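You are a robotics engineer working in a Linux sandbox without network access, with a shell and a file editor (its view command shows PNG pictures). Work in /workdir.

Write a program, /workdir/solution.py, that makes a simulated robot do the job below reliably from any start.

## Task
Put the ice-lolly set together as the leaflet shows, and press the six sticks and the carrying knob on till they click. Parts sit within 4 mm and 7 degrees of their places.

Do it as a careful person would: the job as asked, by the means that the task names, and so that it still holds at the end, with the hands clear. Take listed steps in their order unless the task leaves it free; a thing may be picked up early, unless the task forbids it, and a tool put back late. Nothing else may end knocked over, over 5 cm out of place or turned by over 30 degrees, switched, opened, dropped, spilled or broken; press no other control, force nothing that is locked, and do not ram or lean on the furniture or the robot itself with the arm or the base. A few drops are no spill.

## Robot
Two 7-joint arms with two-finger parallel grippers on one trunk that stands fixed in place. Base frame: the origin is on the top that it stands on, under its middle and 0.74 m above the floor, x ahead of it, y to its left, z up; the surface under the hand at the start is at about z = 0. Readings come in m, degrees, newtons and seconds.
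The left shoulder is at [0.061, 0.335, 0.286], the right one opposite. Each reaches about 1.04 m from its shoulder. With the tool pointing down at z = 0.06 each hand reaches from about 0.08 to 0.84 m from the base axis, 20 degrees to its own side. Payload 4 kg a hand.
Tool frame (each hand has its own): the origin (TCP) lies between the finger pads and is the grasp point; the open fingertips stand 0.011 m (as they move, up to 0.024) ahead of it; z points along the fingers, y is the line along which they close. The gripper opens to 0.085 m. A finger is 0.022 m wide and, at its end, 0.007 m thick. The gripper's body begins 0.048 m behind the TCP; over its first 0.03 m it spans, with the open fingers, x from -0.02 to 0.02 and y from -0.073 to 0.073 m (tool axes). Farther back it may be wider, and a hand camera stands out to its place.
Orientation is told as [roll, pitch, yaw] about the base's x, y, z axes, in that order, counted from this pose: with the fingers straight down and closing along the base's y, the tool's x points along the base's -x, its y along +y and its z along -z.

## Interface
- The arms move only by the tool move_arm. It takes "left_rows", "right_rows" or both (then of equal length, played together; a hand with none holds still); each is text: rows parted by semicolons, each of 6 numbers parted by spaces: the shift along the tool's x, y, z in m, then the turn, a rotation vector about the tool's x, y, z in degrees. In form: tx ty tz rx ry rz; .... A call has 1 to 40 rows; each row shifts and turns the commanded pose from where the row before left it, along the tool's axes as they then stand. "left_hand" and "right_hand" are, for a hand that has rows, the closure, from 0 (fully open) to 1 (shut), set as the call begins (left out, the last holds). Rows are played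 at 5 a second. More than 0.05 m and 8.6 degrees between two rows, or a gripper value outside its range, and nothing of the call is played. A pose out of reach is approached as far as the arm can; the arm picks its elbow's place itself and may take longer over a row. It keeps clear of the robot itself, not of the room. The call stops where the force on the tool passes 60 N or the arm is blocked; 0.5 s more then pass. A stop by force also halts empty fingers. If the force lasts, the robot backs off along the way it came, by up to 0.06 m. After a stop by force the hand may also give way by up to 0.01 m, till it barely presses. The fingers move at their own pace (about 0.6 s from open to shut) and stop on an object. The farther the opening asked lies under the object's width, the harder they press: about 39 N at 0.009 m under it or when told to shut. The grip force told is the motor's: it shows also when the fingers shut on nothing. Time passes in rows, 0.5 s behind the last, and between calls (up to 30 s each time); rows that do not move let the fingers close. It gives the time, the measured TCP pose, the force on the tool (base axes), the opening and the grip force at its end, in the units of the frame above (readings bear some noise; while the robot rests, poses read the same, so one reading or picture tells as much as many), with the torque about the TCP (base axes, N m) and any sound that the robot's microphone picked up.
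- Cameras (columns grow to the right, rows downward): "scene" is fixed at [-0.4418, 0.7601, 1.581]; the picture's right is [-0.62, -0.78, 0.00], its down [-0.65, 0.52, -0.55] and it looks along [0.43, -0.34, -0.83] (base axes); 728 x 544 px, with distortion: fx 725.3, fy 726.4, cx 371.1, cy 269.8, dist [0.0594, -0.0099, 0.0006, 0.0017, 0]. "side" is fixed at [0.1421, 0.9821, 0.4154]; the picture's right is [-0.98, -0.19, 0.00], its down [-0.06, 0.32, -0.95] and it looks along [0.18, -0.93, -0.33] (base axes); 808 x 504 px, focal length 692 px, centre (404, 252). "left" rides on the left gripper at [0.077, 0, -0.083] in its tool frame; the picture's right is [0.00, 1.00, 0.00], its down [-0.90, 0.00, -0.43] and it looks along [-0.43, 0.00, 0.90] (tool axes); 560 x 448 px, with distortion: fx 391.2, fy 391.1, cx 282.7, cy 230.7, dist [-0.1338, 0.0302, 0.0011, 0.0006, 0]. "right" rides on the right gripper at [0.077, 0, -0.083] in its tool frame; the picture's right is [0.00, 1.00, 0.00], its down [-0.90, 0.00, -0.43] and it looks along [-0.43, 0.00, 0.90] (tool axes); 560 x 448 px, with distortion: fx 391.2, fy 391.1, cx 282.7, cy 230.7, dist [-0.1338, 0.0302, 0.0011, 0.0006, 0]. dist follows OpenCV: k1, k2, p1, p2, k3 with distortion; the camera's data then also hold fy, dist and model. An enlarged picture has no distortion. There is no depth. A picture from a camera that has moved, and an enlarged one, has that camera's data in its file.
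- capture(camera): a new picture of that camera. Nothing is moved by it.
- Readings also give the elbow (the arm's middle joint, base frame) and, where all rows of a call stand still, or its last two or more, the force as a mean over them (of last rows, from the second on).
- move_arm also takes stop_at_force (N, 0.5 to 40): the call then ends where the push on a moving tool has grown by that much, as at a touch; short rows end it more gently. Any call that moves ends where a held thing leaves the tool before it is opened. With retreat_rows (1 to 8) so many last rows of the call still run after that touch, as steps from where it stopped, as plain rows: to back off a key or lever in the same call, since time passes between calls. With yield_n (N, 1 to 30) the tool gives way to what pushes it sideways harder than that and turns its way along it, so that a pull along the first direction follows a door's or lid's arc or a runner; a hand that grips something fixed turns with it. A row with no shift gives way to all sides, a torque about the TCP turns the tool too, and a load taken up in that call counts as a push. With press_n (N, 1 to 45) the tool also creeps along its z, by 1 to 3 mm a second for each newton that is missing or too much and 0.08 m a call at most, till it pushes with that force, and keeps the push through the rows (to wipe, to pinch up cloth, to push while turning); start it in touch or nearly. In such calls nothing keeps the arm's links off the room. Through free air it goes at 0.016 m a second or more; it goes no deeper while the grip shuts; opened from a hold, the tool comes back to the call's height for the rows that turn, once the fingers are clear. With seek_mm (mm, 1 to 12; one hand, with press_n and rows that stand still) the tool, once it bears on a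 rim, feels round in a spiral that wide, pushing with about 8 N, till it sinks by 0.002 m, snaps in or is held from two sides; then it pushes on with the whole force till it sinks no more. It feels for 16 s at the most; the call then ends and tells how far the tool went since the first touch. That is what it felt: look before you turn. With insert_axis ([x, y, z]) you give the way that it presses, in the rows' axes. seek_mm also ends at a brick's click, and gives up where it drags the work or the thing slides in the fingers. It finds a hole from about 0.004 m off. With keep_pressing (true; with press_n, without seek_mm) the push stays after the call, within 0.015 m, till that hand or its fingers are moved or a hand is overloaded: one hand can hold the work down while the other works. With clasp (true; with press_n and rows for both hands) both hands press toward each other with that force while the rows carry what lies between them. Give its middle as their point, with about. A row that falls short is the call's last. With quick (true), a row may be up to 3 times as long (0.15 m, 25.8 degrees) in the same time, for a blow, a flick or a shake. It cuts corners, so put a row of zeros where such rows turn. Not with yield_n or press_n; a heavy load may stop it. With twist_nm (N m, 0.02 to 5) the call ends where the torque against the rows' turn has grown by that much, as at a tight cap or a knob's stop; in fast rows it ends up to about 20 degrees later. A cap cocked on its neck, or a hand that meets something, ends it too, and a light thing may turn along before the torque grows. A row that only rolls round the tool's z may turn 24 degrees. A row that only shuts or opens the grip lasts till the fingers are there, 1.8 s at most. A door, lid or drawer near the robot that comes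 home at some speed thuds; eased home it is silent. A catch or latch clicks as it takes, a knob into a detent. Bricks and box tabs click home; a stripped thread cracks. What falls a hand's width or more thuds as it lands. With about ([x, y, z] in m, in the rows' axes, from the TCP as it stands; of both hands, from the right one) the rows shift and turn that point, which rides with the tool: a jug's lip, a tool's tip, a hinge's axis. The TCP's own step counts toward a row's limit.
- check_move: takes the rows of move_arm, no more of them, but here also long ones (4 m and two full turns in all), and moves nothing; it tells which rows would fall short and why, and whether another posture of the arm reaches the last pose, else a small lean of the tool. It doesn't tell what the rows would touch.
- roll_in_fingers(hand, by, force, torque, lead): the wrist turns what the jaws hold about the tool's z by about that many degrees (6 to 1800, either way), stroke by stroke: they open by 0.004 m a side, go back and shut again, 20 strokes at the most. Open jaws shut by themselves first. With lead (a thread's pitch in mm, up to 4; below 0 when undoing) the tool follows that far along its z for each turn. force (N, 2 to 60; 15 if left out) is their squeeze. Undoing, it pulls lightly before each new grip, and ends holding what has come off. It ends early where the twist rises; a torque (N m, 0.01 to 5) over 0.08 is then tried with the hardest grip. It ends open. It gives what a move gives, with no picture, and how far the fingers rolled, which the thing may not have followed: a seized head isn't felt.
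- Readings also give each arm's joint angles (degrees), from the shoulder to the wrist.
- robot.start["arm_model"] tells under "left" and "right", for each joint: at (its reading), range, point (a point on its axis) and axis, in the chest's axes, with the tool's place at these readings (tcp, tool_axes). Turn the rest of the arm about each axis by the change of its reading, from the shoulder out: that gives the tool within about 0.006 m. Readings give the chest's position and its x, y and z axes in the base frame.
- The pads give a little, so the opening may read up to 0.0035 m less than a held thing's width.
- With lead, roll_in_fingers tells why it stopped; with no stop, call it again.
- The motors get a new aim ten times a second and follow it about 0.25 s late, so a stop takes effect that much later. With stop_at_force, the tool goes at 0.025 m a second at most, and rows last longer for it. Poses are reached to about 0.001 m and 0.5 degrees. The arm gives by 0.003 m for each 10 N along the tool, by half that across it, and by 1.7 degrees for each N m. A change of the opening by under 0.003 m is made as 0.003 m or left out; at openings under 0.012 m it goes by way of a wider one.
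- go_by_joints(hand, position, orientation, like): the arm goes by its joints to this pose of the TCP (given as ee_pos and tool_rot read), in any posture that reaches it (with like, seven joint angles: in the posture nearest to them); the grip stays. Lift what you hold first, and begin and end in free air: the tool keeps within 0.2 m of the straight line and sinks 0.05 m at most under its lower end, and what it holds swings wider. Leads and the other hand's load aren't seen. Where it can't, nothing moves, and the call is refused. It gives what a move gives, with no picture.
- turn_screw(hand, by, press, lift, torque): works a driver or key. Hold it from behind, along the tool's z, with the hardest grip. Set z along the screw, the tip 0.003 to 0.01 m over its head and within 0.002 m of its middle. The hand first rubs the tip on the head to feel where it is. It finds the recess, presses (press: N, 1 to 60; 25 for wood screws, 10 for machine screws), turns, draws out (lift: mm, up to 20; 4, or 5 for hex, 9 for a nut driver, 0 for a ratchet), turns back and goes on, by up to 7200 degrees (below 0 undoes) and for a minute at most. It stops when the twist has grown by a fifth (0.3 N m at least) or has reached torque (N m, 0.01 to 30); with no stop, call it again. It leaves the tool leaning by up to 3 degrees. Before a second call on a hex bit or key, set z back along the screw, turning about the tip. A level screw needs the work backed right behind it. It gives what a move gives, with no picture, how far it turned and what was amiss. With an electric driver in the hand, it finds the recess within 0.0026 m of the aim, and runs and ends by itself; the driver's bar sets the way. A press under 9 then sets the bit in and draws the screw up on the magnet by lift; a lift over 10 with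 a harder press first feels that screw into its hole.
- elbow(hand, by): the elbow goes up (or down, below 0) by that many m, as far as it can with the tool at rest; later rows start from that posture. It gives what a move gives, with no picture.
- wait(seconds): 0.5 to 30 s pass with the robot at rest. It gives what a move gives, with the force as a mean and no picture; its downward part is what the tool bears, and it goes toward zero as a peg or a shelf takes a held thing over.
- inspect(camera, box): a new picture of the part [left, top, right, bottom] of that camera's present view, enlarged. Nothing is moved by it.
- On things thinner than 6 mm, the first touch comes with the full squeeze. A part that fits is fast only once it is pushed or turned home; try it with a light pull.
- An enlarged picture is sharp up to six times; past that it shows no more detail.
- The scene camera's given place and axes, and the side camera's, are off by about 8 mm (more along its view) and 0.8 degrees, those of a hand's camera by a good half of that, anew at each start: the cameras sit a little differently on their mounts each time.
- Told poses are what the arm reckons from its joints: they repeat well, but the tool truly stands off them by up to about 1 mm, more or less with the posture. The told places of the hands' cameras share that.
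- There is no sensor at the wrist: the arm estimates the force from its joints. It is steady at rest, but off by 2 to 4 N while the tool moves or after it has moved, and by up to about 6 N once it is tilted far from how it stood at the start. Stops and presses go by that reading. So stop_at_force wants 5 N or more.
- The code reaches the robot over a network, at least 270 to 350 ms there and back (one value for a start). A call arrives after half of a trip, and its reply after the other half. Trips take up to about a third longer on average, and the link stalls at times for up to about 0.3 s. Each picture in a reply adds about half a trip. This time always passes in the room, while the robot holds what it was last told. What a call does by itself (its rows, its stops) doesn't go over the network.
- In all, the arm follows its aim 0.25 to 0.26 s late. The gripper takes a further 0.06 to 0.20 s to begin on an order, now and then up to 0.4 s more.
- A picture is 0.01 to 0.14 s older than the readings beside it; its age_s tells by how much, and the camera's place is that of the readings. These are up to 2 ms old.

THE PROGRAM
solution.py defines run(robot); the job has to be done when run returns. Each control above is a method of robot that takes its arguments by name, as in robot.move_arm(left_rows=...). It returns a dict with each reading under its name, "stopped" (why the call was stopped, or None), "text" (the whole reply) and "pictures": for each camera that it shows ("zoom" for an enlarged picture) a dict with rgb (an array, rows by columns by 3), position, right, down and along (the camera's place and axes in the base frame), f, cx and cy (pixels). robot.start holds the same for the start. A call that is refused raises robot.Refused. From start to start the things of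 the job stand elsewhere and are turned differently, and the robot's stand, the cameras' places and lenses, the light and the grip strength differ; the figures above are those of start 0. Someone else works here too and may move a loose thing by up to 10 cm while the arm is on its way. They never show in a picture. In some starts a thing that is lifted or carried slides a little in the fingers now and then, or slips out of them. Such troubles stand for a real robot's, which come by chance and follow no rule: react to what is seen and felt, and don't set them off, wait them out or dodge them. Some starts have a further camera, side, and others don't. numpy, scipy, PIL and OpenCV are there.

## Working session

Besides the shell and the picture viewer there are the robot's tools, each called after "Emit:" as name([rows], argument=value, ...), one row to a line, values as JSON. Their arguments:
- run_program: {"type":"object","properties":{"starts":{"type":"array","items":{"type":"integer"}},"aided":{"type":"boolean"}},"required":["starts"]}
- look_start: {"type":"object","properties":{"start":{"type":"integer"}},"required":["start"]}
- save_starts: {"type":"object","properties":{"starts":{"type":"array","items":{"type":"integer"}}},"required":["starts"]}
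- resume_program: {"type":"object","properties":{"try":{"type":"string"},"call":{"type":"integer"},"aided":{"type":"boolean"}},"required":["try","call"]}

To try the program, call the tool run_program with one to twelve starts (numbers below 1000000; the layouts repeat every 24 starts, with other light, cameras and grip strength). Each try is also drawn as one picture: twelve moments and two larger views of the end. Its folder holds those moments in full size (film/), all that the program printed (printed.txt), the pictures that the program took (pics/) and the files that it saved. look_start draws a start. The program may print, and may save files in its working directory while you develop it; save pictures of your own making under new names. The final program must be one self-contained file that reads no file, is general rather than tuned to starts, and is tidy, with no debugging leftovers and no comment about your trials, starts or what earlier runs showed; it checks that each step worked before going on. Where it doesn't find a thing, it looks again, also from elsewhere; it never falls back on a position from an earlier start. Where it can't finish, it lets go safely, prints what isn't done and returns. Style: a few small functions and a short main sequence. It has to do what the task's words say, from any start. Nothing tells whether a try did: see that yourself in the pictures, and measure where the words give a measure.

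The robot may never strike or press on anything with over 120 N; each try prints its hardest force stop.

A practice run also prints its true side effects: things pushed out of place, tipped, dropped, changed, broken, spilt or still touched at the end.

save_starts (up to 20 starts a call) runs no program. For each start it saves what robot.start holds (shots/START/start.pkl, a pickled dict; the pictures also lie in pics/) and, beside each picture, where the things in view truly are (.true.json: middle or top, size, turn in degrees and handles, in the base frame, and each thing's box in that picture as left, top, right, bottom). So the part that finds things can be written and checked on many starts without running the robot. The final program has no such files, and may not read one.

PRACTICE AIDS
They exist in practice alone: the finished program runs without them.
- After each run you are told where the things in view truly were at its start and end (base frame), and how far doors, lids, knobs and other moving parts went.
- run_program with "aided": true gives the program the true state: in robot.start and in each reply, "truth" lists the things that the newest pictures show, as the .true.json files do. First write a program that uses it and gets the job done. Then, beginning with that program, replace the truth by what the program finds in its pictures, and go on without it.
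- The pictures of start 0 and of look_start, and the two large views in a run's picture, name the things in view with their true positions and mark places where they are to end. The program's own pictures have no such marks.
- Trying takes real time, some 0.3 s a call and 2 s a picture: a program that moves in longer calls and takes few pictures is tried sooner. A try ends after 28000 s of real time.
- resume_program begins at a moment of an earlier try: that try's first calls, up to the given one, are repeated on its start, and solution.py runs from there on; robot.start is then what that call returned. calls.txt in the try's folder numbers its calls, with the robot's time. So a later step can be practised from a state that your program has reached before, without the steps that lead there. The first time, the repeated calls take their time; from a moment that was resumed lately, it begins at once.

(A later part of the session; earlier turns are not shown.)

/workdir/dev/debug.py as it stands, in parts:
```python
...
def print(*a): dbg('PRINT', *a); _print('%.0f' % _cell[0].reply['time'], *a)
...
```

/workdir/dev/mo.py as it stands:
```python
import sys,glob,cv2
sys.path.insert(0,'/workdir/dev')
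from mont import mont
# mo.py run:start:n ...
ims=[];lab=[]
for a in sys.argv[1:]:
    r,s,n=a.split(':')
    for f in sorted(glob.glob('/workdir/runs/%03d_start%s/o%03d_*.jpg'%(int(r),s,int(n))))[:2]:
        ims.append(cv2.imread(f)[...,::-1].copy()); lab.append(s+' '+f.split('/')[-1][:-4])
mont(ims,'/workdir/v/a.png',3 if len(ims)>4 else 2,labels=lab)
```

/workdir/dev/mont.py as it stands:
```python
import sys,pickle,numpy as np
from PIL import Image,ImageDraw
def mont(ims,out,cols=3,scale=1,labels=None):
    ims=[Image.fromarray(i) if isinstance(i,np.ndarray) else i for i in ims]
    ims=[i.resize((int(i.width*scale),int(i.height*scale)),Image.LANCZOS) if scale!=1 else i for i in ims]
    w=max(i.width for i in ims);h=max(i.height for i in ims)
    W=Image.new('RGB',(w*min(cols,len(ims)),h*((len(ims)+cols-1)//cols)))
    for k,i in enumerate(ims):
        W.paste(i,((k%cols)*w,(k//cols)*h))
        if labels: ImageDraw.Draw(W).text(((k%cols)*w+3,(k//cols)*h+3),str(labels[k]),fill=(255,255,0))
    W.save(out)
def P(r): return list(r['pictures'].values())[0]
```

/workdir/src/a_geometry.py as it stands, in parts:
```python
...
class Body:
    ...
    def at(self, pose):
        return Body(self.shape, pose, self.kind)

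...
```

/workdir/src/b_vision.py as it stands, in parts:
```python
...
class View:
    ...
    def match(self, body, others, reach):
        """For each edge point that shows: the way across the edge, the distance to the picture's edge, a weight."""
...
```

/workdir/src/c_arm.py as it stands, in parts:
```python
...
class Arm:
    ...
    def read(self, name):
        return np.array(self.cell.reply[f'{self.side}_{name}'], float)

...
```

View /workdir/v/a.png

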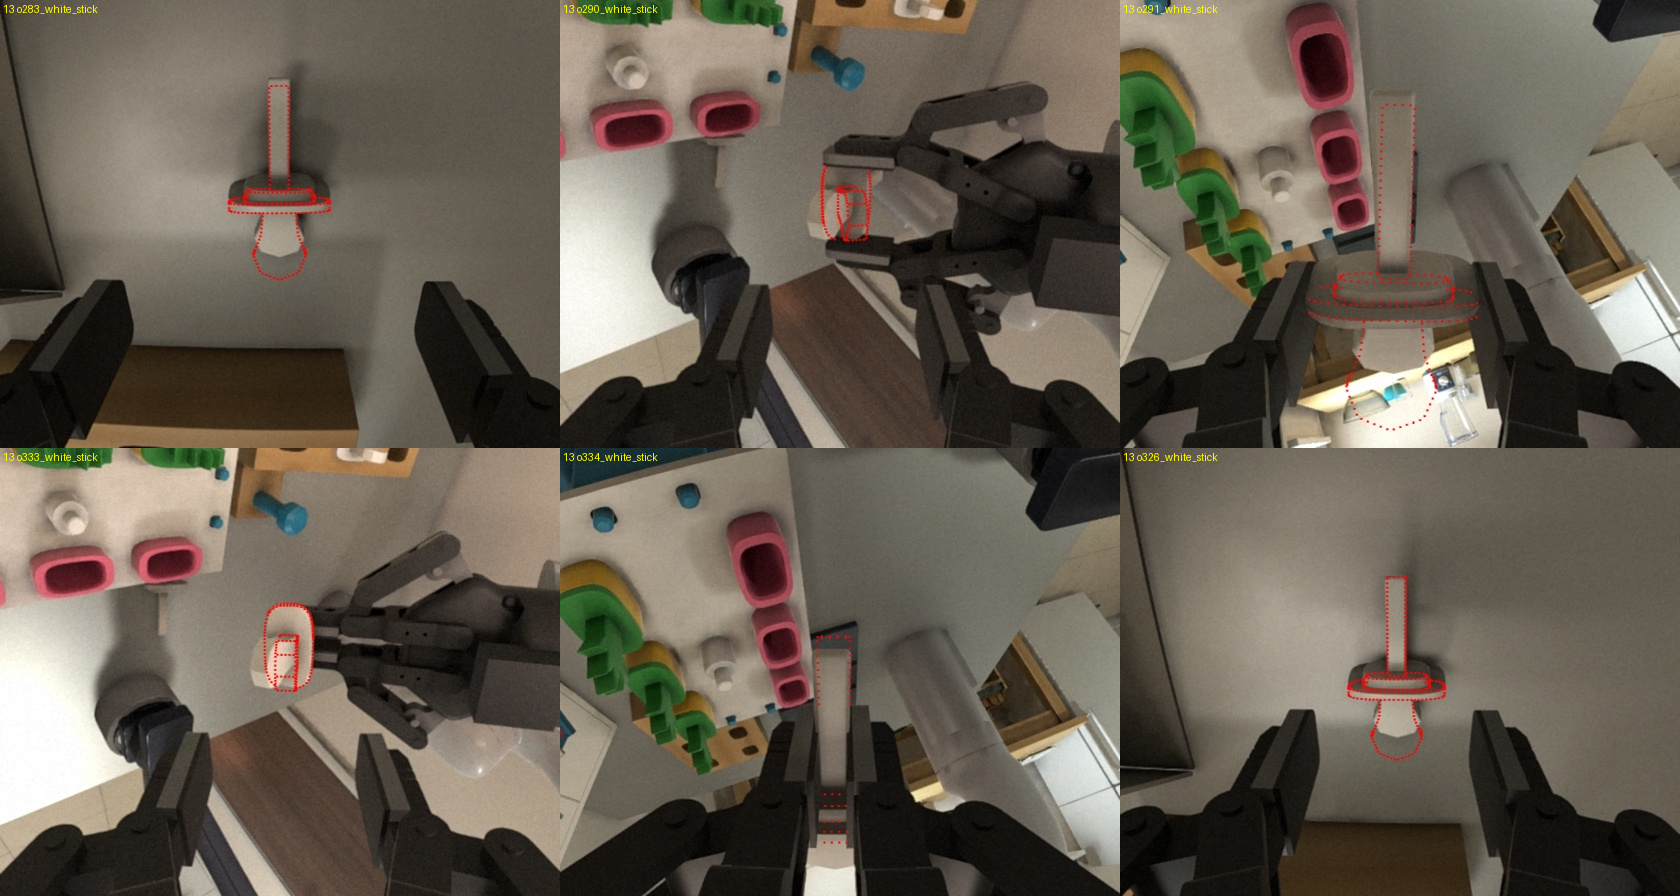

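```bash
cd /workdir; cat > dev/L <<'EOF'
#!/bin/bash
# L run start t0 t1 [width]
awk -v a=$3 -v b=$4 '$2>=a && $2<=b' /workdir/runs/$(printf %03d $1)_start$2/log.txt | grep -v "   off" | sed 's/ head pan.*//; s/ q \[.*\] ey[-0-9]*//' | cut -c1-${5:-170}
EOF
chmod +x dev/L; F=' \. +[RL] [0-9]+  |wait|elbow|plan_pick|_hand=0\.[2-7]'; dev/L 11 12 60 135 | grep -vE "$F" | grep -E "white|PRINT|putting|0.99";  dev/L 11 12 565 640 | grep -vE "$F"; echo; dev/L 11 16 60 135 | grep -vE "$F" | grep -E "white|PRINT|putting|0.99"; dev/L 11 16 660 790 | grep -vE "$F"; echo; dev/L 11 14 545 560 | grep -vE "$F"; echo; dev/L 11 23 148 190 | grep -vE "wait|elbow|plan_pick"
```

```text
 38    75 find white stick 36s ['0.56 324.6 -199.9 61.6 -0.2 0.4 89.7', '0.54 489.9 -297.3 12.9 103.2 -0.5 -95.6', '0.43 121.8 -195.0 13.1 102.7 0.2 8.6']
 43   117  .  R 1 _hand=0.99 192.7 348.7 50.9 w19.6 F 1.0 -0.6 1.5 
270   572 refit white stick v270 sup 0.60 d -0.7 -0.5 0.7 0.6 -0.4 0.3 at 121.2 -195.7 12.4 103.3 0.0 8.2
272   576  .  L 1 force=9 146.8 -197.1 35.9 w23.4 F 0.2 1.2 1.9 
273   577  .  L 1 _hand=0.99 146.0 -196.9 36.2 w8.8 F 1.7 1.1 1.8 
274   579 PRINT the white stick cannot be passed to the other hand as it is held
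276   582 plan_putting_down 0.7s 548.2 426.2 36.5 11.8 0.0 -135.0
278   592  .  L 1 force=9 547.6 425.9 35.3 w8.8 F 0.6 0.4 2.3 
281   599  .  L 15 _hand=0 539.3 400.9 110.3 w85.1 F 1.5 0.9 1.0 
282   599 refit white stick v282 sup 0.08 NONE at 535.2 404.8 13.0 78.0 0.0 45.0
282   599 PRINT the white stick is not where it was
286   606  .  R 5 _hand=0 444.4 -290.5 279.2 w85.1 F 0.2 -0.8 -0.6 
288   608  .  R 6 _hand=0 258.1 -288.4 273.5 w85.1 F -0.4 0.6 -0.3 
290   612  .  R 9 _hand=0 211.9 -5.8 274.3 w85.1 F -0.1 -2.3 0.5 
292   614  .  R 7 _hand=0 446.1 -45.2 278.8 w85.1 F -1.3 -0.2 0.4 
295   620  .  L 5 _hand=0 444.1 459.5 278.8 w85.1 F 0.0 2.0 -0.9 
297   622  .  L 6 _hand=0 264.5 520.1 273.1 w85.1 F 0.5 0.2 1.5 
299   626  .  L 9 _hand=0 229.8 227.2 276.0 w85.1 F -0.7 1.1 0.1 
301   628  .  L 6 _hand=0 444.7 212.6 278.4 w85.1 F 1.5 -0.4 1.5 
302   628 refit rack v287 sup 0.62 d 0.5 -0.2 -0.0 0.0 0.0 -0.1 at 285.6 68.6 84.3 0.0 0.0 -90.3
302   628 refit knob v287 sup 0.58 d -0.1 0.2 -0.3 0.2 -0.1 0.0 at 260.3 -124.7 29.6 0.2 0.2 0.9
302   628 find white stick 6s ['0.60 538.4 400.5 12.4 103.6 0.1 55.1']

 38    78 find white stick 43s ['0.58 325.8 -200.6 61.3 -0.1 0.2 90.3', '0.56 236.4 -396.0 13.3 104.3 0.5 146.9', '0.47 244.4 -324.8 13.3 103.7 2.0 41.8']
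 43   120  .  R 1 _hand=0.99 200.6 347.4 50.7 w19.6 F -0.1 -1.1 1.9 
305   660 refit rack v305 sup 0.67 d -0.3 0.6 0.0 0.0 0.0 0.0 at 285.8 70.7 84.9 0.0 0.0 -90.3
305   660 refit white stick v305 sup 0.45 d -2.0 0.8 -0.3 0.1 -0.7 0.3 at 247.0 138.9 106.6 0.1 -0.7 -90.0
307   666 refit white stick v307 sup 0.56 d -0.3 0.1 -0.3 -0.5 0.0 -0.3 at 236.6 -396.4 13.5 103.8 0.8 147.0
309   671  .  R 1 force=9 265.6 -408.1 37.8 w22.8 F 0.0 0.6 0.7 hardest press of base, trunk or arm so far: 56 N | stops so far: 6
310   673  .  R 1 _hand=0.99 265.4 -408.0 37.8 w4.0 F 0.4 -0.3 0.8 hardest press of base, trunk or arm so far: 56 N | stops so far: 6
311   675 plan_handover 0.3s ('284.5 -28.8 229.4 -55.5 -28.9 -166.8', 9.4)
315   682 refit white stick v314 sup 0.02 NONE at 251.1 -10.1 224.4 40.1 -19.7 179.8
315   682 PRINT the white stick cannot be made out in the right hand
319   690 plan_handover 0.6s ('284.5 -28.8 229.4 -55.5 -28.9 -166.8', 9.4)
323   695 refit white stick v322 sup 0.01 NONE at 250.1 -9.9 225.8 40.0 -19.9 -179.9
323   695 PRINT the white stick cannot be made out in the right hand
327   704 plan_handover 0.3s ('284.5 -28.8 229.4 -55.5 -28.9 -166.8', 9.4)
331   708 refit white stick v330 sup 0.01 NONE at 249.4 -10.1 224.7 39.9 -20.2 179.8
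331   708 PRINT the white stick cannot be made out in the right hand
335   717 plan_putting_down 0.4s 506.5 -289.8 37.1 -12.5 -14.5 -41.6
337   725  .  R 1 force=9 506.1 -289.6 37.8 w4.0 F -2.5 -1.0 5.9 hardest press of base, trunk or arm so far: 56 N | stops so far: 6
340   732  .  R 15 _hand=0 521.1 -318.8 110.6 w84.8 F 0.8 0.2 0.3 hardest press of base, trunk or arm so far: 56 N | stops so far: 6
341   732 refit white stick v341 sup 0.18 NONE at 524.8 -315.2 13.0 78.0 0.0 -45.0
341   732 PRINT the white stick is not where it was
345   740  .  R 5 _hand=0 444.6 -290.0 278.7 w84.8 F -0.8 -0.6 -0.6 hardest press of base, trunk or arm so far: 56 N | stops so far: 6
347   742  .  R 6 _hand=0 258.3 -288.8 273.4 w84.8 F 1.4 -0.3 0.0 hardest press of base, trunk or arm so far: 56 N | stops so far: 6
349   746  .  R 9 _hand=0 211.6 -5.1 275.7 w84.8 F 0.9 -1.4 -0.3 hardest press of base, trunk or arm so far: 56 N | stops so far: 6
351   749  .  R 7 _hand=0 445.6 -43.7 277.6 w84.8 F -0.7 -0.8 -0.5 hardest press of base, trunk or arm so far: 56 N | stops so far: 6
354   755  .  L 5 _hand=0 445.2 459.6 278.7 w84.8 F 0.9 -0.1 -0.2 hardest press of base, trunk or arm so far: 56 N | stops so far: 6
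356   758  .  L 6 _hand=0 263.4 519.4 274.4 w84.8 F 0.9 -0.3 0.1 hardest press of base, trunk or arm so far: 56 N | stops so far: 6
358   762  .  L 9 _hand=0 231.1 226.9 274.1 w84.8 F 2.1 0.7 1.6 hardest press of base, trunk or arm so far: 56 N | stops so far: 6
360   764  .  L 6 _hand=0 443.5 211.9 278.9 w84.8 F 0.4 0.1 2.1 hardest press of base, trunk or arm so far: 56 N | stops so far: 6
361   764 refit rack v346 sup 0.47 d -0.3 0.2 -0.1 -0.0 -0.0 -0.0 at 286.0 71.0 84.8 0.0 0.0 -90.4
361   764 refit knob v346 sup 0.54 d -0.2 -0.2 0.1 -0.2 0.4 0.0 at 261.4 -124.9 29.5 0.5 0.6 0.8
361   764 find white stick 6s ['0.53 525.9 -321.1 13.5 103.7 -0.6 -53.0']
363   779  .  R 20 _hand=0 521.5 -324.2 110.0 w84.8 F 0.9 0.1 0.5 hardest press of base, trunk or arm so far: 56 N | stops so far: 6
364   779 refit white stick v364 sup 0.63 d -0.2 -0.3 -0.4 0.3 0.2 -0.3 at 526.2 -320.7 13.3 104.0 -0.4 -52.7
366   784  .  R 1 force=9 524.7 -322.6 24.7 w62.8 F -0.1 -0.5 1.3 hardest press of base, trunk or arm so far: 56 N | stops so far: 6
367   786  .  R 1 _hand=0.99 524.8 -322.2 25.0 w48.8 F -0.2 -0.5 -0.5 hardest press of base, trunk or arm so far: 56 N | stops so far: 6
368   788 plan_handover 0.1s ('257.3 -18.6 228.8 -71.5 51.1 -128.3', 9.4)

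263   551 refit green stick v263 sup 0.62 d -1.2 -0.4 -0.1 0.5 -0.5 0.3 at 271.0 -191.7 12.5 103.4 0.2 -159.0
264   553  .  L 2 _hand=0.8 244.3 -188.4 70.1 w16.8 F 1.5 -0.7 -1.5
265   556  .  L 1 force=9 246.4 -195.0 35.9 w16.8 F 0.4 -2.0 -0.6
266   557  .  L 1 _hand=0.99 246.5 -195.2 35.9 w8.9 F 0.4 -2.0 -0.5
267   559 PRINT the green stick cannot be passed to the other hand as it is held

 62   148  .  L 5  523.0 382.5 171.9 w48.7 F 1.9 -0.6 -1.2 
 63   151  .  L 11  373.5 70.0 202.0 w48.7 F 3.0 0.3 1.4 
 64   151 refit yellow mould v64 sup 0.34 d -0.3 12.7 -2.2 6.8 0.3 0.5 at 361.4 68.8 102.7 6.8 0.5 90.6
 64   151 check_hold 0.2s -12.6 1.1 99.3 -7.1 0.5 89.7
 64   151 refit rack v64 sup 0.54 d -0.5 -0.3 0.2 0.0 -0.0 -0.2 at 333.7 70.4 84.2 -0.0 0.0 -90.3
 64   151 target 0.1s 0.0 -0.0 -0.0 0.0 0.0 0.0
 65   153  .  L 1  374.4 71.1 204.8 w48.7 F 0.9 1.5 -0.1 
 66   153 refit yellow mould v66 sup 0.62 d 1.0 -9.6 4.0 -5.4 -0.7 -0.3 at 384.2 72.1 108.8 -5.6 -0.9 89.5
 66   153 check_hold 0.2s -2.6 0.1 96.5 -1.8 -0.2 90.1
 66   153 refit rack v66 sup 0.59 d -0.0 -0.2 0.1 0.0 0.0 -0.0 at 333.5 70.4 84.3 -0.0 0.0 -90.3
 66   153 target 0.1s 0.0 -0.0 0.0 -0.0 0.0 -0.0
 67   155  .  L 1  373.0 70.1 201.7 w48.7 F 2.5 0.0 0.0 
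 68   155 refit yellow mould v68 sup 0.31 d -0.8 11.0 -3.4 5.9 0.6 0.1 at 362.0 68.7 101.8 6.0 0.8 89.6
 68   155 check_hold 0.2s -13.7 0.8 99.5 -7.6 0.4 89.9
 68   155 refit rack v68 sup 0.60 d -0.2 0.3 0.2 0.0 0.0 0.0 at 333.8 70.6 84.5 -0.0 0.0 -90.3
 68   155 target 0.2s 0.0 -0.0 -0.0 -0.0 0.0 0.0
 69   157  .  L 1  374.2 70.4 206.1 w48.7 F 2.1 0.0 -0.7 
 70   159  .  L 2 force=9 374.2 71.0 181.9 w48.7 F 1.6 0.4 2.4 stopped in row 1 (left hand): the force on the tool changed by as much as was asked; the commanded pose now
 71   160  .  L 2 force=9 374.1 70.9 182.1 w48.7 F 2.9 -0.2 1.0 stopped in row 1 (left hand): the force on the tool changed by as much as was asked; the commanded pose no
 72   161  .  L 1  373.0 70.9 184.9 w48.7 F 2.3 -0.5 1.5 
 73   163  .  L 2 force=9 371.5 70.4 181.6 w48.7 F 2.4 -0.2 2.1 stopped in row 1 (left hand): the force on the tool changed by as much as was asked; the commanded pose no
 74   164  .  L 1  376.8 70.6 184.7 w48.7 F 2.7 0.6 2.4 
 75   165  .  L 2 force=9 377.6 70.3 182.2 w48.7 F 1.4 1.0 3.7 stopped in row 1 (left hand): the force on the tool changed by as much as was asked; the commanded pose now
 76   166  .  L 1  374.3 72.8 185.3 w48.7 F 2.2 -0.3 1.9 
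 77   168  .  L 2 force=9 373.9 72.6 181.8 w48.7 F 0.9 -0.3 3.5 stopped in row 1 (left hand): the force on the tool changed by as much as was asked; the commanded pose no
 78   168  .  L 1  373.4 69.1 184.7 w48.7 F 2.8 1.1 2.0 
 79   170  .  L 2 force=9 373.7 68.9 184.0 w48.7 F 2.0 2.4 2.2 stopped in row 1 (left hand): the force on the tool changed by as much as was asked; the commanded pose now
 80   171  .  L 1  373.8 70.0 206.2 w48.7 F 1.7 0.9 -1.9 
 80   171 PRINT the yellow mould did not go home in its seat
 82   173  .  L 1  369.2 70.0 245.5 w48.7 F 2.3 1.7 -0.2 
 83   174  .  L 2  373.8 70.7 205.8 w48.7 F 2.3 -0.4 0.6 
 84   174 refit yellow mould v84 sup 0.55 d 1.0 -8.0 3.9 -4.0 -0.7 -0.1 at 381.3 71.2 109.3 -4.0 -0.5 89.6
 84   174 check_hold 0.2s -5.3 -0.2 96.7 -3.6 -0.3 90.1
 84   174 refit rack v84 sup 0.61 d 1.3 -0.1 0.1 0.0 -0.0 0.2 at 333.7 69.4 84.6 0.0 0.0 -90.2
 84   174 target 0.1s 0.0 0.0 0.0 0.0 -0.0 0.0
 85   176  .  L 1  373.6 68.3 202.6 w48.7 F 2.3 -0.3 -0.9 
 86   176 refit yellow mould v86 sup 0.30 d 0.2 -1.0 -0.0 -0.5 -0.0 0.1 at 375.3 68.2 105.7 -0.5 -0.0 89.6
 86   176 check_hold 0.2s -4.3 -0.5 96.8 -3.1 -0.3 90.1
 86   176 refit rack v86 sup 0.57 d 0.2 0.2 0.1 0.0 0.0 -0.0 at 333.8 69.2 84.7 0.0 0.0 -90.2
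 86   176 target 0.2s -0.0 -0.0 0.0 -0.0 -0.0 -0.0
 87   178  .  L 1  372.4 70.2 202.3 w48.7 F 2.7 0.5 0.7 
 88   182  .  L 2 force=9 372.7 69.3 117.4 w48.7 F 2.6 -0.5 -0.4 
 89   184  .  L 1 _hand=0.34 372.9 69.1 118.3 w56.3 F 2.3 -1.0 0.7 
 90   185  .  L 2  373.3 68.9 153.5 w56.3 F 1.7 1.3 1.3 
 91   186  .  L 2 _hand=0 371.2 69.3 203.1 w85.3 F 3.1 0.8 1.4 
 92   186 refit rack v92 sup 0.55 d 0.1 0.1 0.0 0.0 0.0 0.1 at 333.9 69.1 84.7 0.0 0.0 -90.1
 92   186 refit yellow mould v92 sup 0.68 d -0.2 -0.2 -1.1 -0.0 -0.1 -0.4 at 373.7 69.2 19.6 -0.0 -0.1 -90.5
```

```bash
cd /workdir; python3 dev/mo.py 11:23:64 11:23:66 11:23:86 11:16:307 11:16:314 11:16:315
```

```text
(no output)
```

View /workdir/v/a.png

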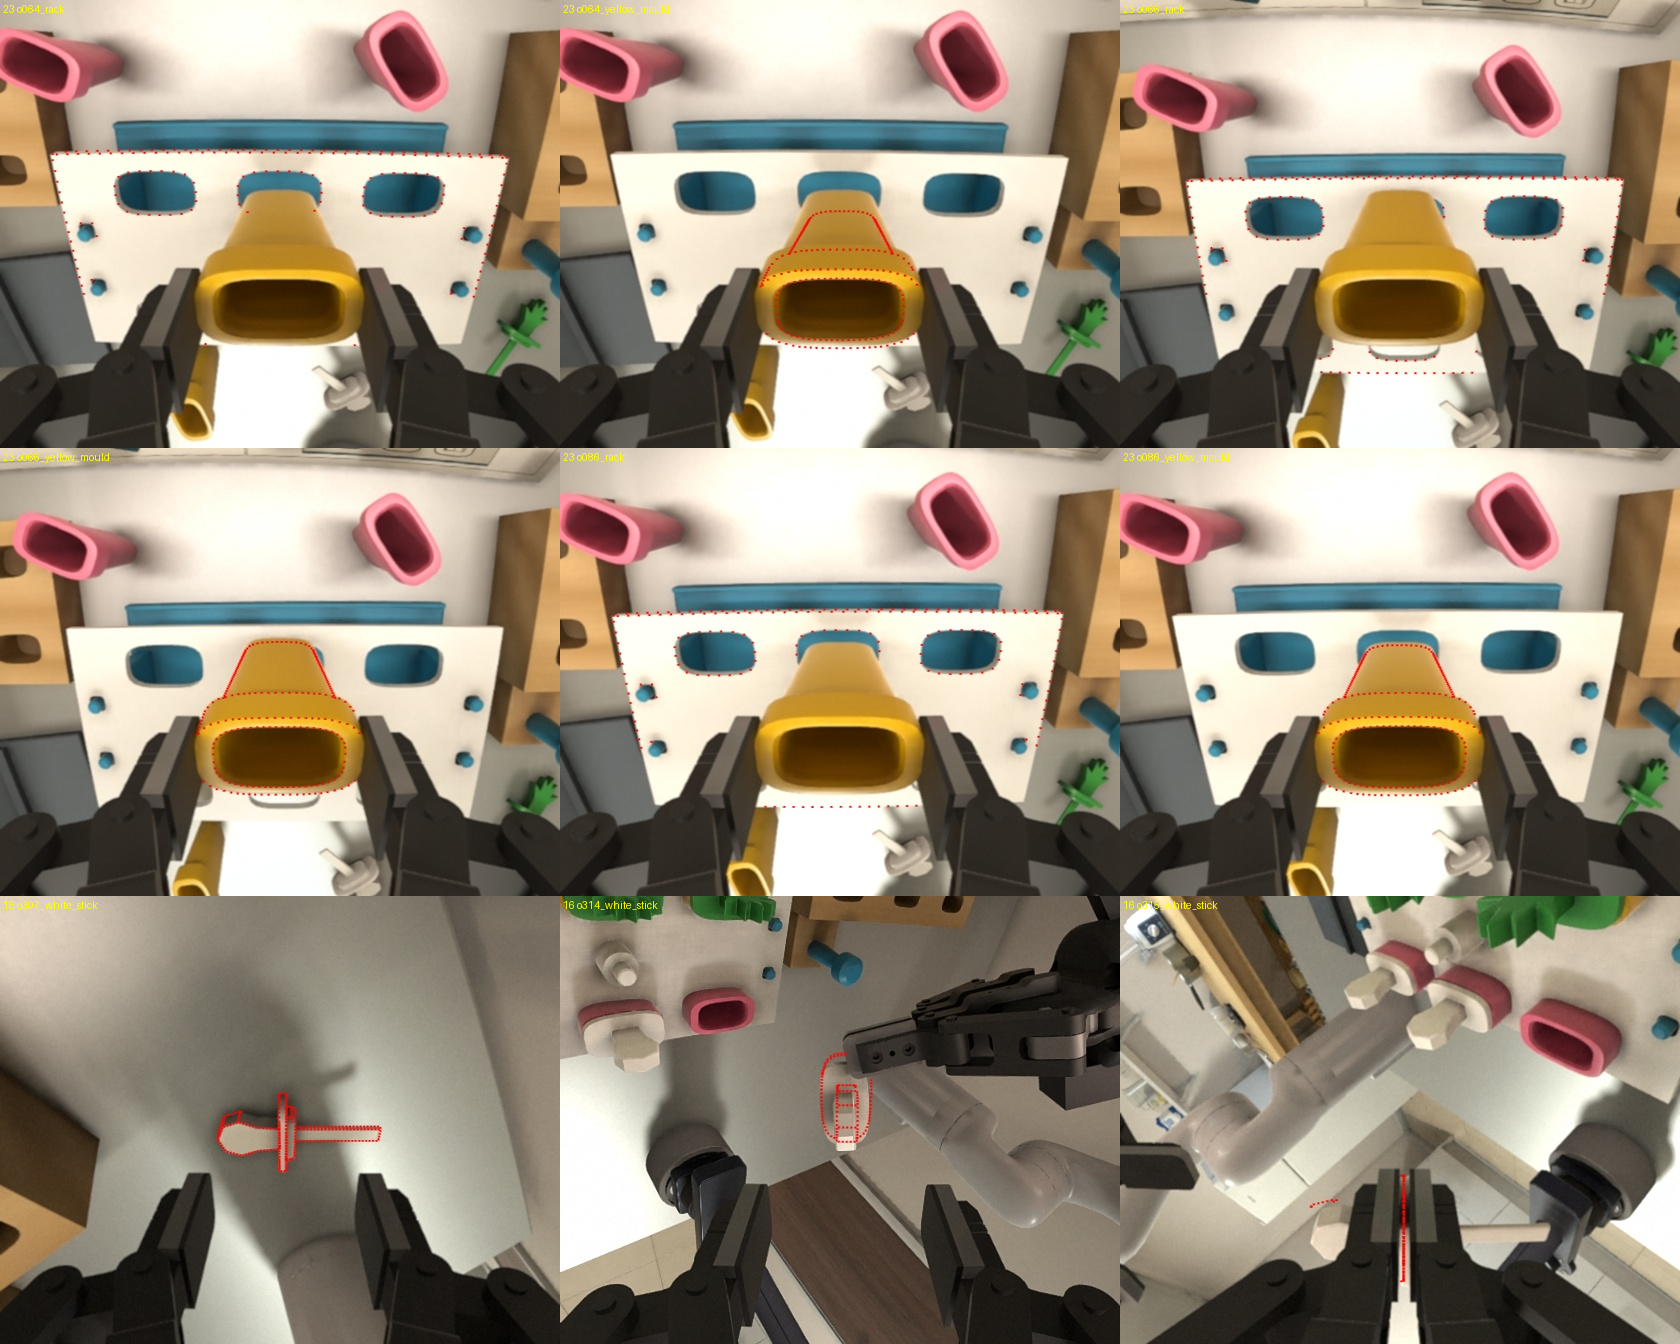

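```bash
cd /workdir; cat > dev/st1.py <<'EOF'
import sys,glob,re,numpy as np
run=sys.argv[1]; sup={}
for f in sorted(glob.glob('/workdir/runs/%s_start*/log.txt'%run)):
    L=open(f).read().splitlines(); s=f.split('start')[1].split('/')[0]
    for i,l in enumerate(L):
        m=re.match(r'\s*(\d+)\s+(\d+) refit (.*) v(\d+) sup ([\d.]+) (NONE|d .*) at (.*)',l)
        if not m: continue
        hand=i+1<len(L) and ('check_hold' in L[i+1] or 'made out' in L[i+1]); at=np.array(m[7].split(),float)
        typ='hand' if hand else 'asm' if m[3] in('rack','stand') and (at[2]>60 or m[3]=='stand') else 'other'
        if hand and at[2]>200: typ='offer'
        sup.setdefault((typ,m[3]),[]).append(float(m[5]))
        if m[6]=='NONE': print(s,m[2],typ,m[3],'v'+m[4],m[5],'NONE'); continue
        d=np.array(m[6].split()[1:],float)
        if np.linalg.norm(d[:3])>(4.5 if typ!='asm' else 2.5) or np.linalg.norm(d[3:])>5: print(s,m[2],typ,m[3],'v'+m[4],m[5],d)
for k in sorted(sup): print(k,len(sup[k]),np.percentile(sup[k],[0,5,25,50,95]).round(2))
EOF
python3 dev/st1.py 011 | grep -v "^13 "
```

```text
12 599 other white stick v282 0.08 NONE
14 294 other green stick v130 0.50 [-6.9 -1.8 -2.5  0.4  1.4 -1.4]
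15 297 hand pink mould v142 0.63 [-0.5  1.  -5.2  0.6  0.4  0. ]
16 682 offer white stick v314 0.02 NONE
16 695 offer white stick v322 0.01 NONE
16 708 offer white stick v330 0.01 NONE
16 732 other white stick v341 0.18 NONE
19 673 hand white stick v299 0.34 [-1.3  0.  -0.9  0.1  5.4 -0.1]
21 126 other green stick v48 0.59 [-5.5 -0.3  0.5 -0.2  0.5  0.6]
21 193 other green stick v69 0.51 [ 5.  -0.6 -1.8  1.7  0.  -2.7]
21 401 hand pink mould v187 0.65 [ 1.5 -1.2 -4.5 -0.3 -1.1  0.2]
21 740 asm rack v343 0.55 [-2.5 -0.2 -0.  -0.   0.   0.2]
21 784 asm rack v366 0.60 [ 2.4  1.2  0.1  0.  -0.  -0.2]
22 125 hand rack v50 0.73 [-0.8 -0.1 -4.6  0.6  0.1 -0.1]
22 438 offer green stick v212 0.56 [-0.4 -5.1 -0.7 11.2 -0.1 -0.6]
23 151 hand yellow mould v64 0.34 [-0.3 12.7 -2.2  6.8  0.3  0.5]
23 153 hand yellow mould v66 0.62 [ 1.  -9.6  4.  -5.4 -0.7 -0.3]
23 155 hand yellow mould v68 0.31 [-0.8 11.  -3.4  5.9  0.6  0.1]
23 174 hand yellow mould v84 0.55 [ 1.  -8.   3.9 -4.  -0.7 -0.1]
('asm', 'rack') 320 [0.29 0.37 0.5  0.6  0.72]
('asm', 'stand') 12 [0.35 0.35 0.36 0.42 0.48]
('hand', 'green stick') 33 [0.36 0.37 0.38 0.42 0.45]
('hand', 'knob') 8 [0.41 0.41 0.43 0.45 0.51]
('hand', 'pink mould') 44 [0.55 0.57 0.59 0.62 0.66]
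('hand', 'rack') 12 [0.51 0.54 0.62 0.68 0.73]
('hand', 'white stick') 31 [0.31 0.34 0.36 0.37 0.42]
('hand', 'yellow mould') 48 [0.3  0.39 0.52 0.55 0.62]
('offer', 'green stick') 29 [0.4  0.43 0.5  0.56 0.66]
('offer', 'pink mould') 1 [0.7 0.7 0.7 0.7 0.7]
('offer', 'white stick') 24 [0.01 0.01 0.29 0.44 0.64]
('other', 'green stick') 80 [0.35 0.42 0.46 0.49 0.62]
('other', 'knob') 34 [0.47 0.48 0.52 0.55 0.63]
('other', 'pink mould') 72 [0.51 0.54 0.56 0.6  0.73]
('other', 'rack') 12 [0.67 0.68 0.71 0.75 0.79]
('other', 'white stick') 108 [0.08 0.36 0.46 0.52 0.64]
('other', 'yellow mould') 69 [0.39 0.46 0.55 0.59 0.69]
```

```bash
cd /workdir; wc -l src/*.py; cat src/a_geometry.py src/b_kinds.py
```

```text
  185 src/a_geometry.py
   73 src/b_kinds.py
  307 src/b_vision.py
  200 src/c_arm.py
  148 src/d_cell.py
  421 src/e_job.py
 1334 total
"""Put the ice-lolly set together: rack on the stand, six moulds, six sticks, carrying knob.

Lengths are in mm and angles in degrees; a pose is a 4 x 4 matrix. Things are found by fitting
their outlines to the hand cameras' pictures. A part that lies on its side is picked up with one
hand and passed to the other, which can then set it in upright.
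"""
from copy import copy
from functools import lru_cache
from itertools import product

import cv2
import numpy as np
from numpy.linalg import inv, norm
from scipy.spatial import ConvexHull
from scipy.spatial.transform import Rotation


class Setback(Exception):
    """A step did not work out; it may be tried again after a fresh look."""


class BadHold(Setback):
    """The part in the hand has to be put down and taken anew."""


class Moved(Setback):
    """The stand has to be searched for."""


# ---------------------------------------------------------------- poses and shapes

def frame(x=0, y=0, z=0, roll=0, pitch=0, yaw=0):
    pose = np.eye(4)
    pose[:3, :3] = Rotation.from_euler('xyz', [roll, pitch, yaw], degrees=True).as_matrix()
    pose[:3, 3] = x, y, z
    return pose


def motion(step):
    """The pose for a shift and a rotation vector."""
    pose = frame(*step[:3])
    pose[:3, :3] = Rotation.from_rotvec(step[3:], degrees=True).as_matrix()
    return pose


def step_between(start, end):
    """The shift and the rotation vector from one pose to another, in the axes of the first."""
    change = inv(start) @ end
    return np.r_[change[:3, 3], Rotation.from_matrix(change[:3, :3]).as_rotvec(degrees=True)]


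def apply(pose, points):
    return np.asarray(points) @ pose[:3, :3].T + pose[:3, 3]


def apply_each(poses, points):
    return points @ poses[:, :3, :3].transpose(0, 2, 1) + poses[:, None, :3, 3]


def unit(vectors):
    return vectors / (norm(vectors, axis=-1, keepdims=True) + 1e-12)


def oval(a, b, z, at=(0, 0), power=3.5, count=24):
    angles = np.arange(count) * 2 * np.pi / count
    cos, sin = np.cos(angles), np.sin(angles)
    scale = (abs(cos) ** power + abs(sin) ** power) ** (-1 / power)
    return np.c_[at[0] + a * cos * scale, at[1] + b * sin * scale, np.full(count, z)]


def circle(radius, z, at=(0, 0), count=20):
    return oval(radius, radius, z, at, 2, count)


def loft(rings, solid=True):
    """Edges (two ends, two face normals) and convex pieces of the skin over a row of rings."""
    rings = np.array(rings, float)
    ahead = np.roll(rings, -1, 1)
    faces = unit(np.cross(ahead[1:] - rings[:-1], rings[1:] - ahead[:-1]))
    axis = unit(np.cross(rings[0], ahead[0]).sum(0))
    lid = np.broadcast_to(axis, rings[:1].shape)
    skin = np.concatenate([-lid, faces, lid])
    around = np.stack([rings, ahead, skin[:-1], skin[1:]], 2)
    along = np.stack([rings[:-1], rings[1:], faces, np.roll(faces, 1, 1)], 2)
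    pieces = [rings[i:i + 2].reshape(-1, 3) for i in range(len(rings) - 1)
              if solid and (rings[i + 1] - rings[i]).mean(0) @ axis > 0.1]
    return np.concatenate([around, along]).reshape(-1, 4, 3), pieces


def box(xs, ys, zs):
    (x0, x1), (y0, y1) = sorted(xs), sorted(ys)
    return loft([[(x0, y0, z), (x1, y0, z), (x1, y1, z), (x0, y1, z)] for z in sorted(zs)])


def prism(outline, half, pose=np.eye(4)):
    """A plate of half that thickness along y, with an anticlockwise outline in x and z."""
    return loft([apply(pose, [(x, y, z) for x, z in outline]) for y in (half, -half)])


def hole(ring):
    """The rim of an opening in a level face."""
    edges = loft([ring - [0, 0, 1], ring], solid=False)[0][len(ring):2 * len(ring)]
    edges[:, 2] *= -1
    return edges, []


class Shape:
    """Points along a body's edges, and the convex pieces that fill it."""

    def __init__(self, parts, spacing=2.0):
        edges = np.concatenate([edges for edges, _ in parts])
        counts = np.maximum(1, np.round(norm(edges[:, 1] - edges[:, 0], axis=1) / spacing)).astype(int)
        share = np.concatenate([(np.arange(count) + 0.5) / count for count in counts])[:, None]
        start, end, self.face, self.other_face = np.repeat(edges, counts, 0).transpose(1, 0, 2)
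        self.points, self.tangents = start + share * (end - start), unit(end - start)
        self.sharp = (self.face * self.other_face).sum(1) < 0.85
        self.pieces = [piece for _, pieces in parts for piece in pieces]
        hulls = [np.unique(ConvexHull(piece).equations.round(4), axis=0) for piece in self.pieces]
        self.planes = np.concatenate(hulls)
        self.first_planes = np.cumsum([0] + [len(hull) for hull in hulls[:-1]])
        corners = np.concatenate(self.pieces)
        self.centre = (corners.min(0) + corners.max(0)) / 2
        self.radius = norm(corners - self.centre, axis=1).max()
        self.probes = self.points[np.unique((self.points / 4).round(), axis=0, return_index=True)[1]]

    def distance(self, points):
        heights = points @ self.planes[:, :3].T + self.planes[:, 3]
        return np.maximum.reduceat(heights, self.first_planes, 1).min(1)

    def hides(self, points, eye, margin):
        """Which lines of sight run through the shape, grown by the margin."""
        depth = margin - points @ self.planes[:, :3].T - self.planes[:, 3]
        slope = (eye - points) @ self.planes[:, :3].T + 1e-9
        enter = np.maximum.reduceat(np.where(slope < 0, depth / slope, 0), self.first_planes, 1)
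        leave = np.minimum.reduceat(np.where(slope > 0, depth / slope, 1), self.first_planes, 1)
        return (np.maximum(enter, 0) < np.minimum(leave, 1)).any(1)

    def outline(self, eye, most=400):
        """Indices of the edge points that show from there."""
        sight = eye - self.points
        front, other_front = (sight * self.face).sum(1) > 0, (sight * self.other_face).sum(1) > 0
        index = np.flatnonzero((front != other_front) | (front & self.sharp))
        index = index[::1 + len(index) // most]
        return index[~self.hides(self.points[index], eye, -0.15)]

    @lru_cache(None)
    def sketch(self, *sight):
        """Indices of 64 of the edge points that show from that direction."""
        index = self.outline(self.centre + 400 * unit(np.array(sight)), 120)
        return index[np.linspace(0, len(index) - 1, 64).astype(int)]


class Body:
    """A shape at a pose; the things of the job also have a kind."""

    def __init__(self, shape, pose=np.eye(4), kind=None):
        self.shape, self.pose, self.kind = shape, pose, kind

    @property
    def centre(self):
        return apply(self.pose, self.shape.centre)

    def at(self, pose):
        return Body(self.shape, pose, self.kind)

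    def distance(self, points):
        return self.shape.distance(apply(inv(self.pose), points))

    def gap(self, other):
        return min(a.distance(apply(b.pose, b.shape.probes)).min() for a, b in ((self, other), (other, self)))


def lowest(bodies):
    return min(apply(body.pose, body.shape.probes)[:, 2].min() for body in bodies)


def clearance(bodies, obstacles, enough):
    """The least gap between two groups of bodies, but no more than enough."""
    for body, obstacle in product(bodies, obstacles):
        small, large = sorted((body, obstacle), key=lambda each: each.shape.radius)
        if large.distance(small.centre[None])[0] - small.shape.radius < enough:
            enough = min(enough, body.gap(obstacle))
    return enough


# ---------------------------------------------------------------- the things of the job

class Kind:
    """A sort of thing: its shape and colour, the poses in which it rests, and a height on its axis that shows."""

    def __init__(self, name, colour, parts, mark, rests=(np.eye(4),), turns=(0, 180)):
        self.name, self.colour, self.mark, self.rests, self.turns = name, colour, (0, 0, mark), rests, turns
        self.shape = Shape(parts)
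        self.large = self.shape.radius > 100


def stand_parts():
    parts = [box((-120, 120), (-65, 65), (0, 5))]
    for side in (1, -1):
        parts += [box((-120, 120), (side * 61.5, side * 64.5), (5, 13.5)),
                  box((side * 102, side * 114), (-29, 29), (5, 84))]
    return parts + [loft([circle(r, z, peg, 12) for r, z in ((4, 84), (4, 96), (2.7, 98))]) for peg in PEGS]


def rack_parts():
    return ([box((-120, 120), (-62, 62), (0, 6)),
             loft([circle(r, z) for r, z in ((10, 6), (10, 26), (5, 26), (5, 37.3), (4.1, 38))])]
            + [hole(oval(21.9, 12.35, 6, slot)) for slot in SLOTS]
            + [hole(oval(4.63, 4.63, 6, peg, 20, 8)) for peg in PEGS])


def mould_parts():
    rings = (13.9, 6, 0), (16.5, 8.6, 4.5), (20.8, 11.8, 70), (24.5, 13.45, 70), (24.5, 13.45, 86)
    return [loft([oval(*ring) for ring in rings]), hole(oval(19.15, 10.5, 86))]


def stick_parts(half_handle):
    rings = (15.25, 7.7, -5), (16.9, 8.5, -3), (16.9, 8.5, 0), (24.25, 13.25, 0), (24.25, 13.25, 3.8)
    handle = half_handle + [(-x, z) for x, z in half_handle[-2::-1]]
    return [loft([oval(*ring) for ring in rings]), box((-4.5, 4.5), (-1.2, 1.2), (-54, -5)), prism(handle, 4.7)]


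def knob_parts():
    return [loft([circle(r, z) for r, z in ((8.9, 0), (8.9, 14), (6.4, 45.8), (14, 45.8), (14, 57.7), (9.1, 62))])]


def leaflet_parts():
    edges, pieces = prism([(0, 0), (192, 0), (152, 265)], 210)
    return [(edges[(edges[:, 2:, 0] < -0.5).any(1)], pieces)]


def block_parts(height):
    holes = [hole(oval(20, 11, height, at)) for at in product((-75, 0, 75), (-31, 31))]
    return [box((-112, 112), (-58, 58), (0, height))] + holes


PEGS = list(product((-108, 108), (-18, 18)))
SLOTS = list(product((0, -66, 66), (-40, 40)))
GREEN_HANDLE = [(8, 3.8), (8.6, 16.3), (15.4, 27.4), (7, 23.9), (7.75, 36.2), (3, 30.8), (0, 40.5)]
WHITE_HANDLE = [(7.85, 3.8), (8.9, 15.7), (12.9, 26.1), (9.4, 35.2), (0, 39)]
MOULD_RESTS = frame(z=4), frame(y=43, z=8.4, roll=86), frame(x=-43, z=16, pitch=83)
STICK_RESTS = frame(z=62), frame(z=13, roll=102), frame(z=13, roll=78)
KNOB_RESTS = frame(z=30), frame(), frame(y=31, z=9, roll=84)

STAND = Kind('stand', 'blue', stand_parts(), 5)
LEAFLET = Kind('leaflet', 'white', leaflet_parts(), 5, turns=(-20, 20))
MOULD_BLOCK = Kind('mould block', 'wood', block_parts(36), 36)
STICK_BLOCK = Kind('stick block', 'wood', block_parts(62) + [box((-97, -53), (-115, -58), (0, 30))], 62,
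                   turns=(-150, -30))
RACK = Kind('rack', 'white', rack_parts(), 6, (frame(z=18), frame()))
YELLOW_MOULD = Kind('yellow mould', 'yellow', mould_parts(), 43, MOULD_RESTS)
PINK_MOULD = Kind('pink mould', 'pink', mould_parts(), 43, MOULD_RESTS)
GREEN_STICK = Kind('green stick', 'green', stick_parts(GREEN_HANDLE), 4, STICK_RESTS)
WHITE_STICK = Kind('white stick', 'white', stick_parts(WHITE_HANDLE), 4, STICK_RESTS)
KNOB = Kind('knob', 'blue', knob_parts(), 31, KNOB_RESTS, (0, 1))
STICKS = GREEN_STICK, WHITE_STICK
```

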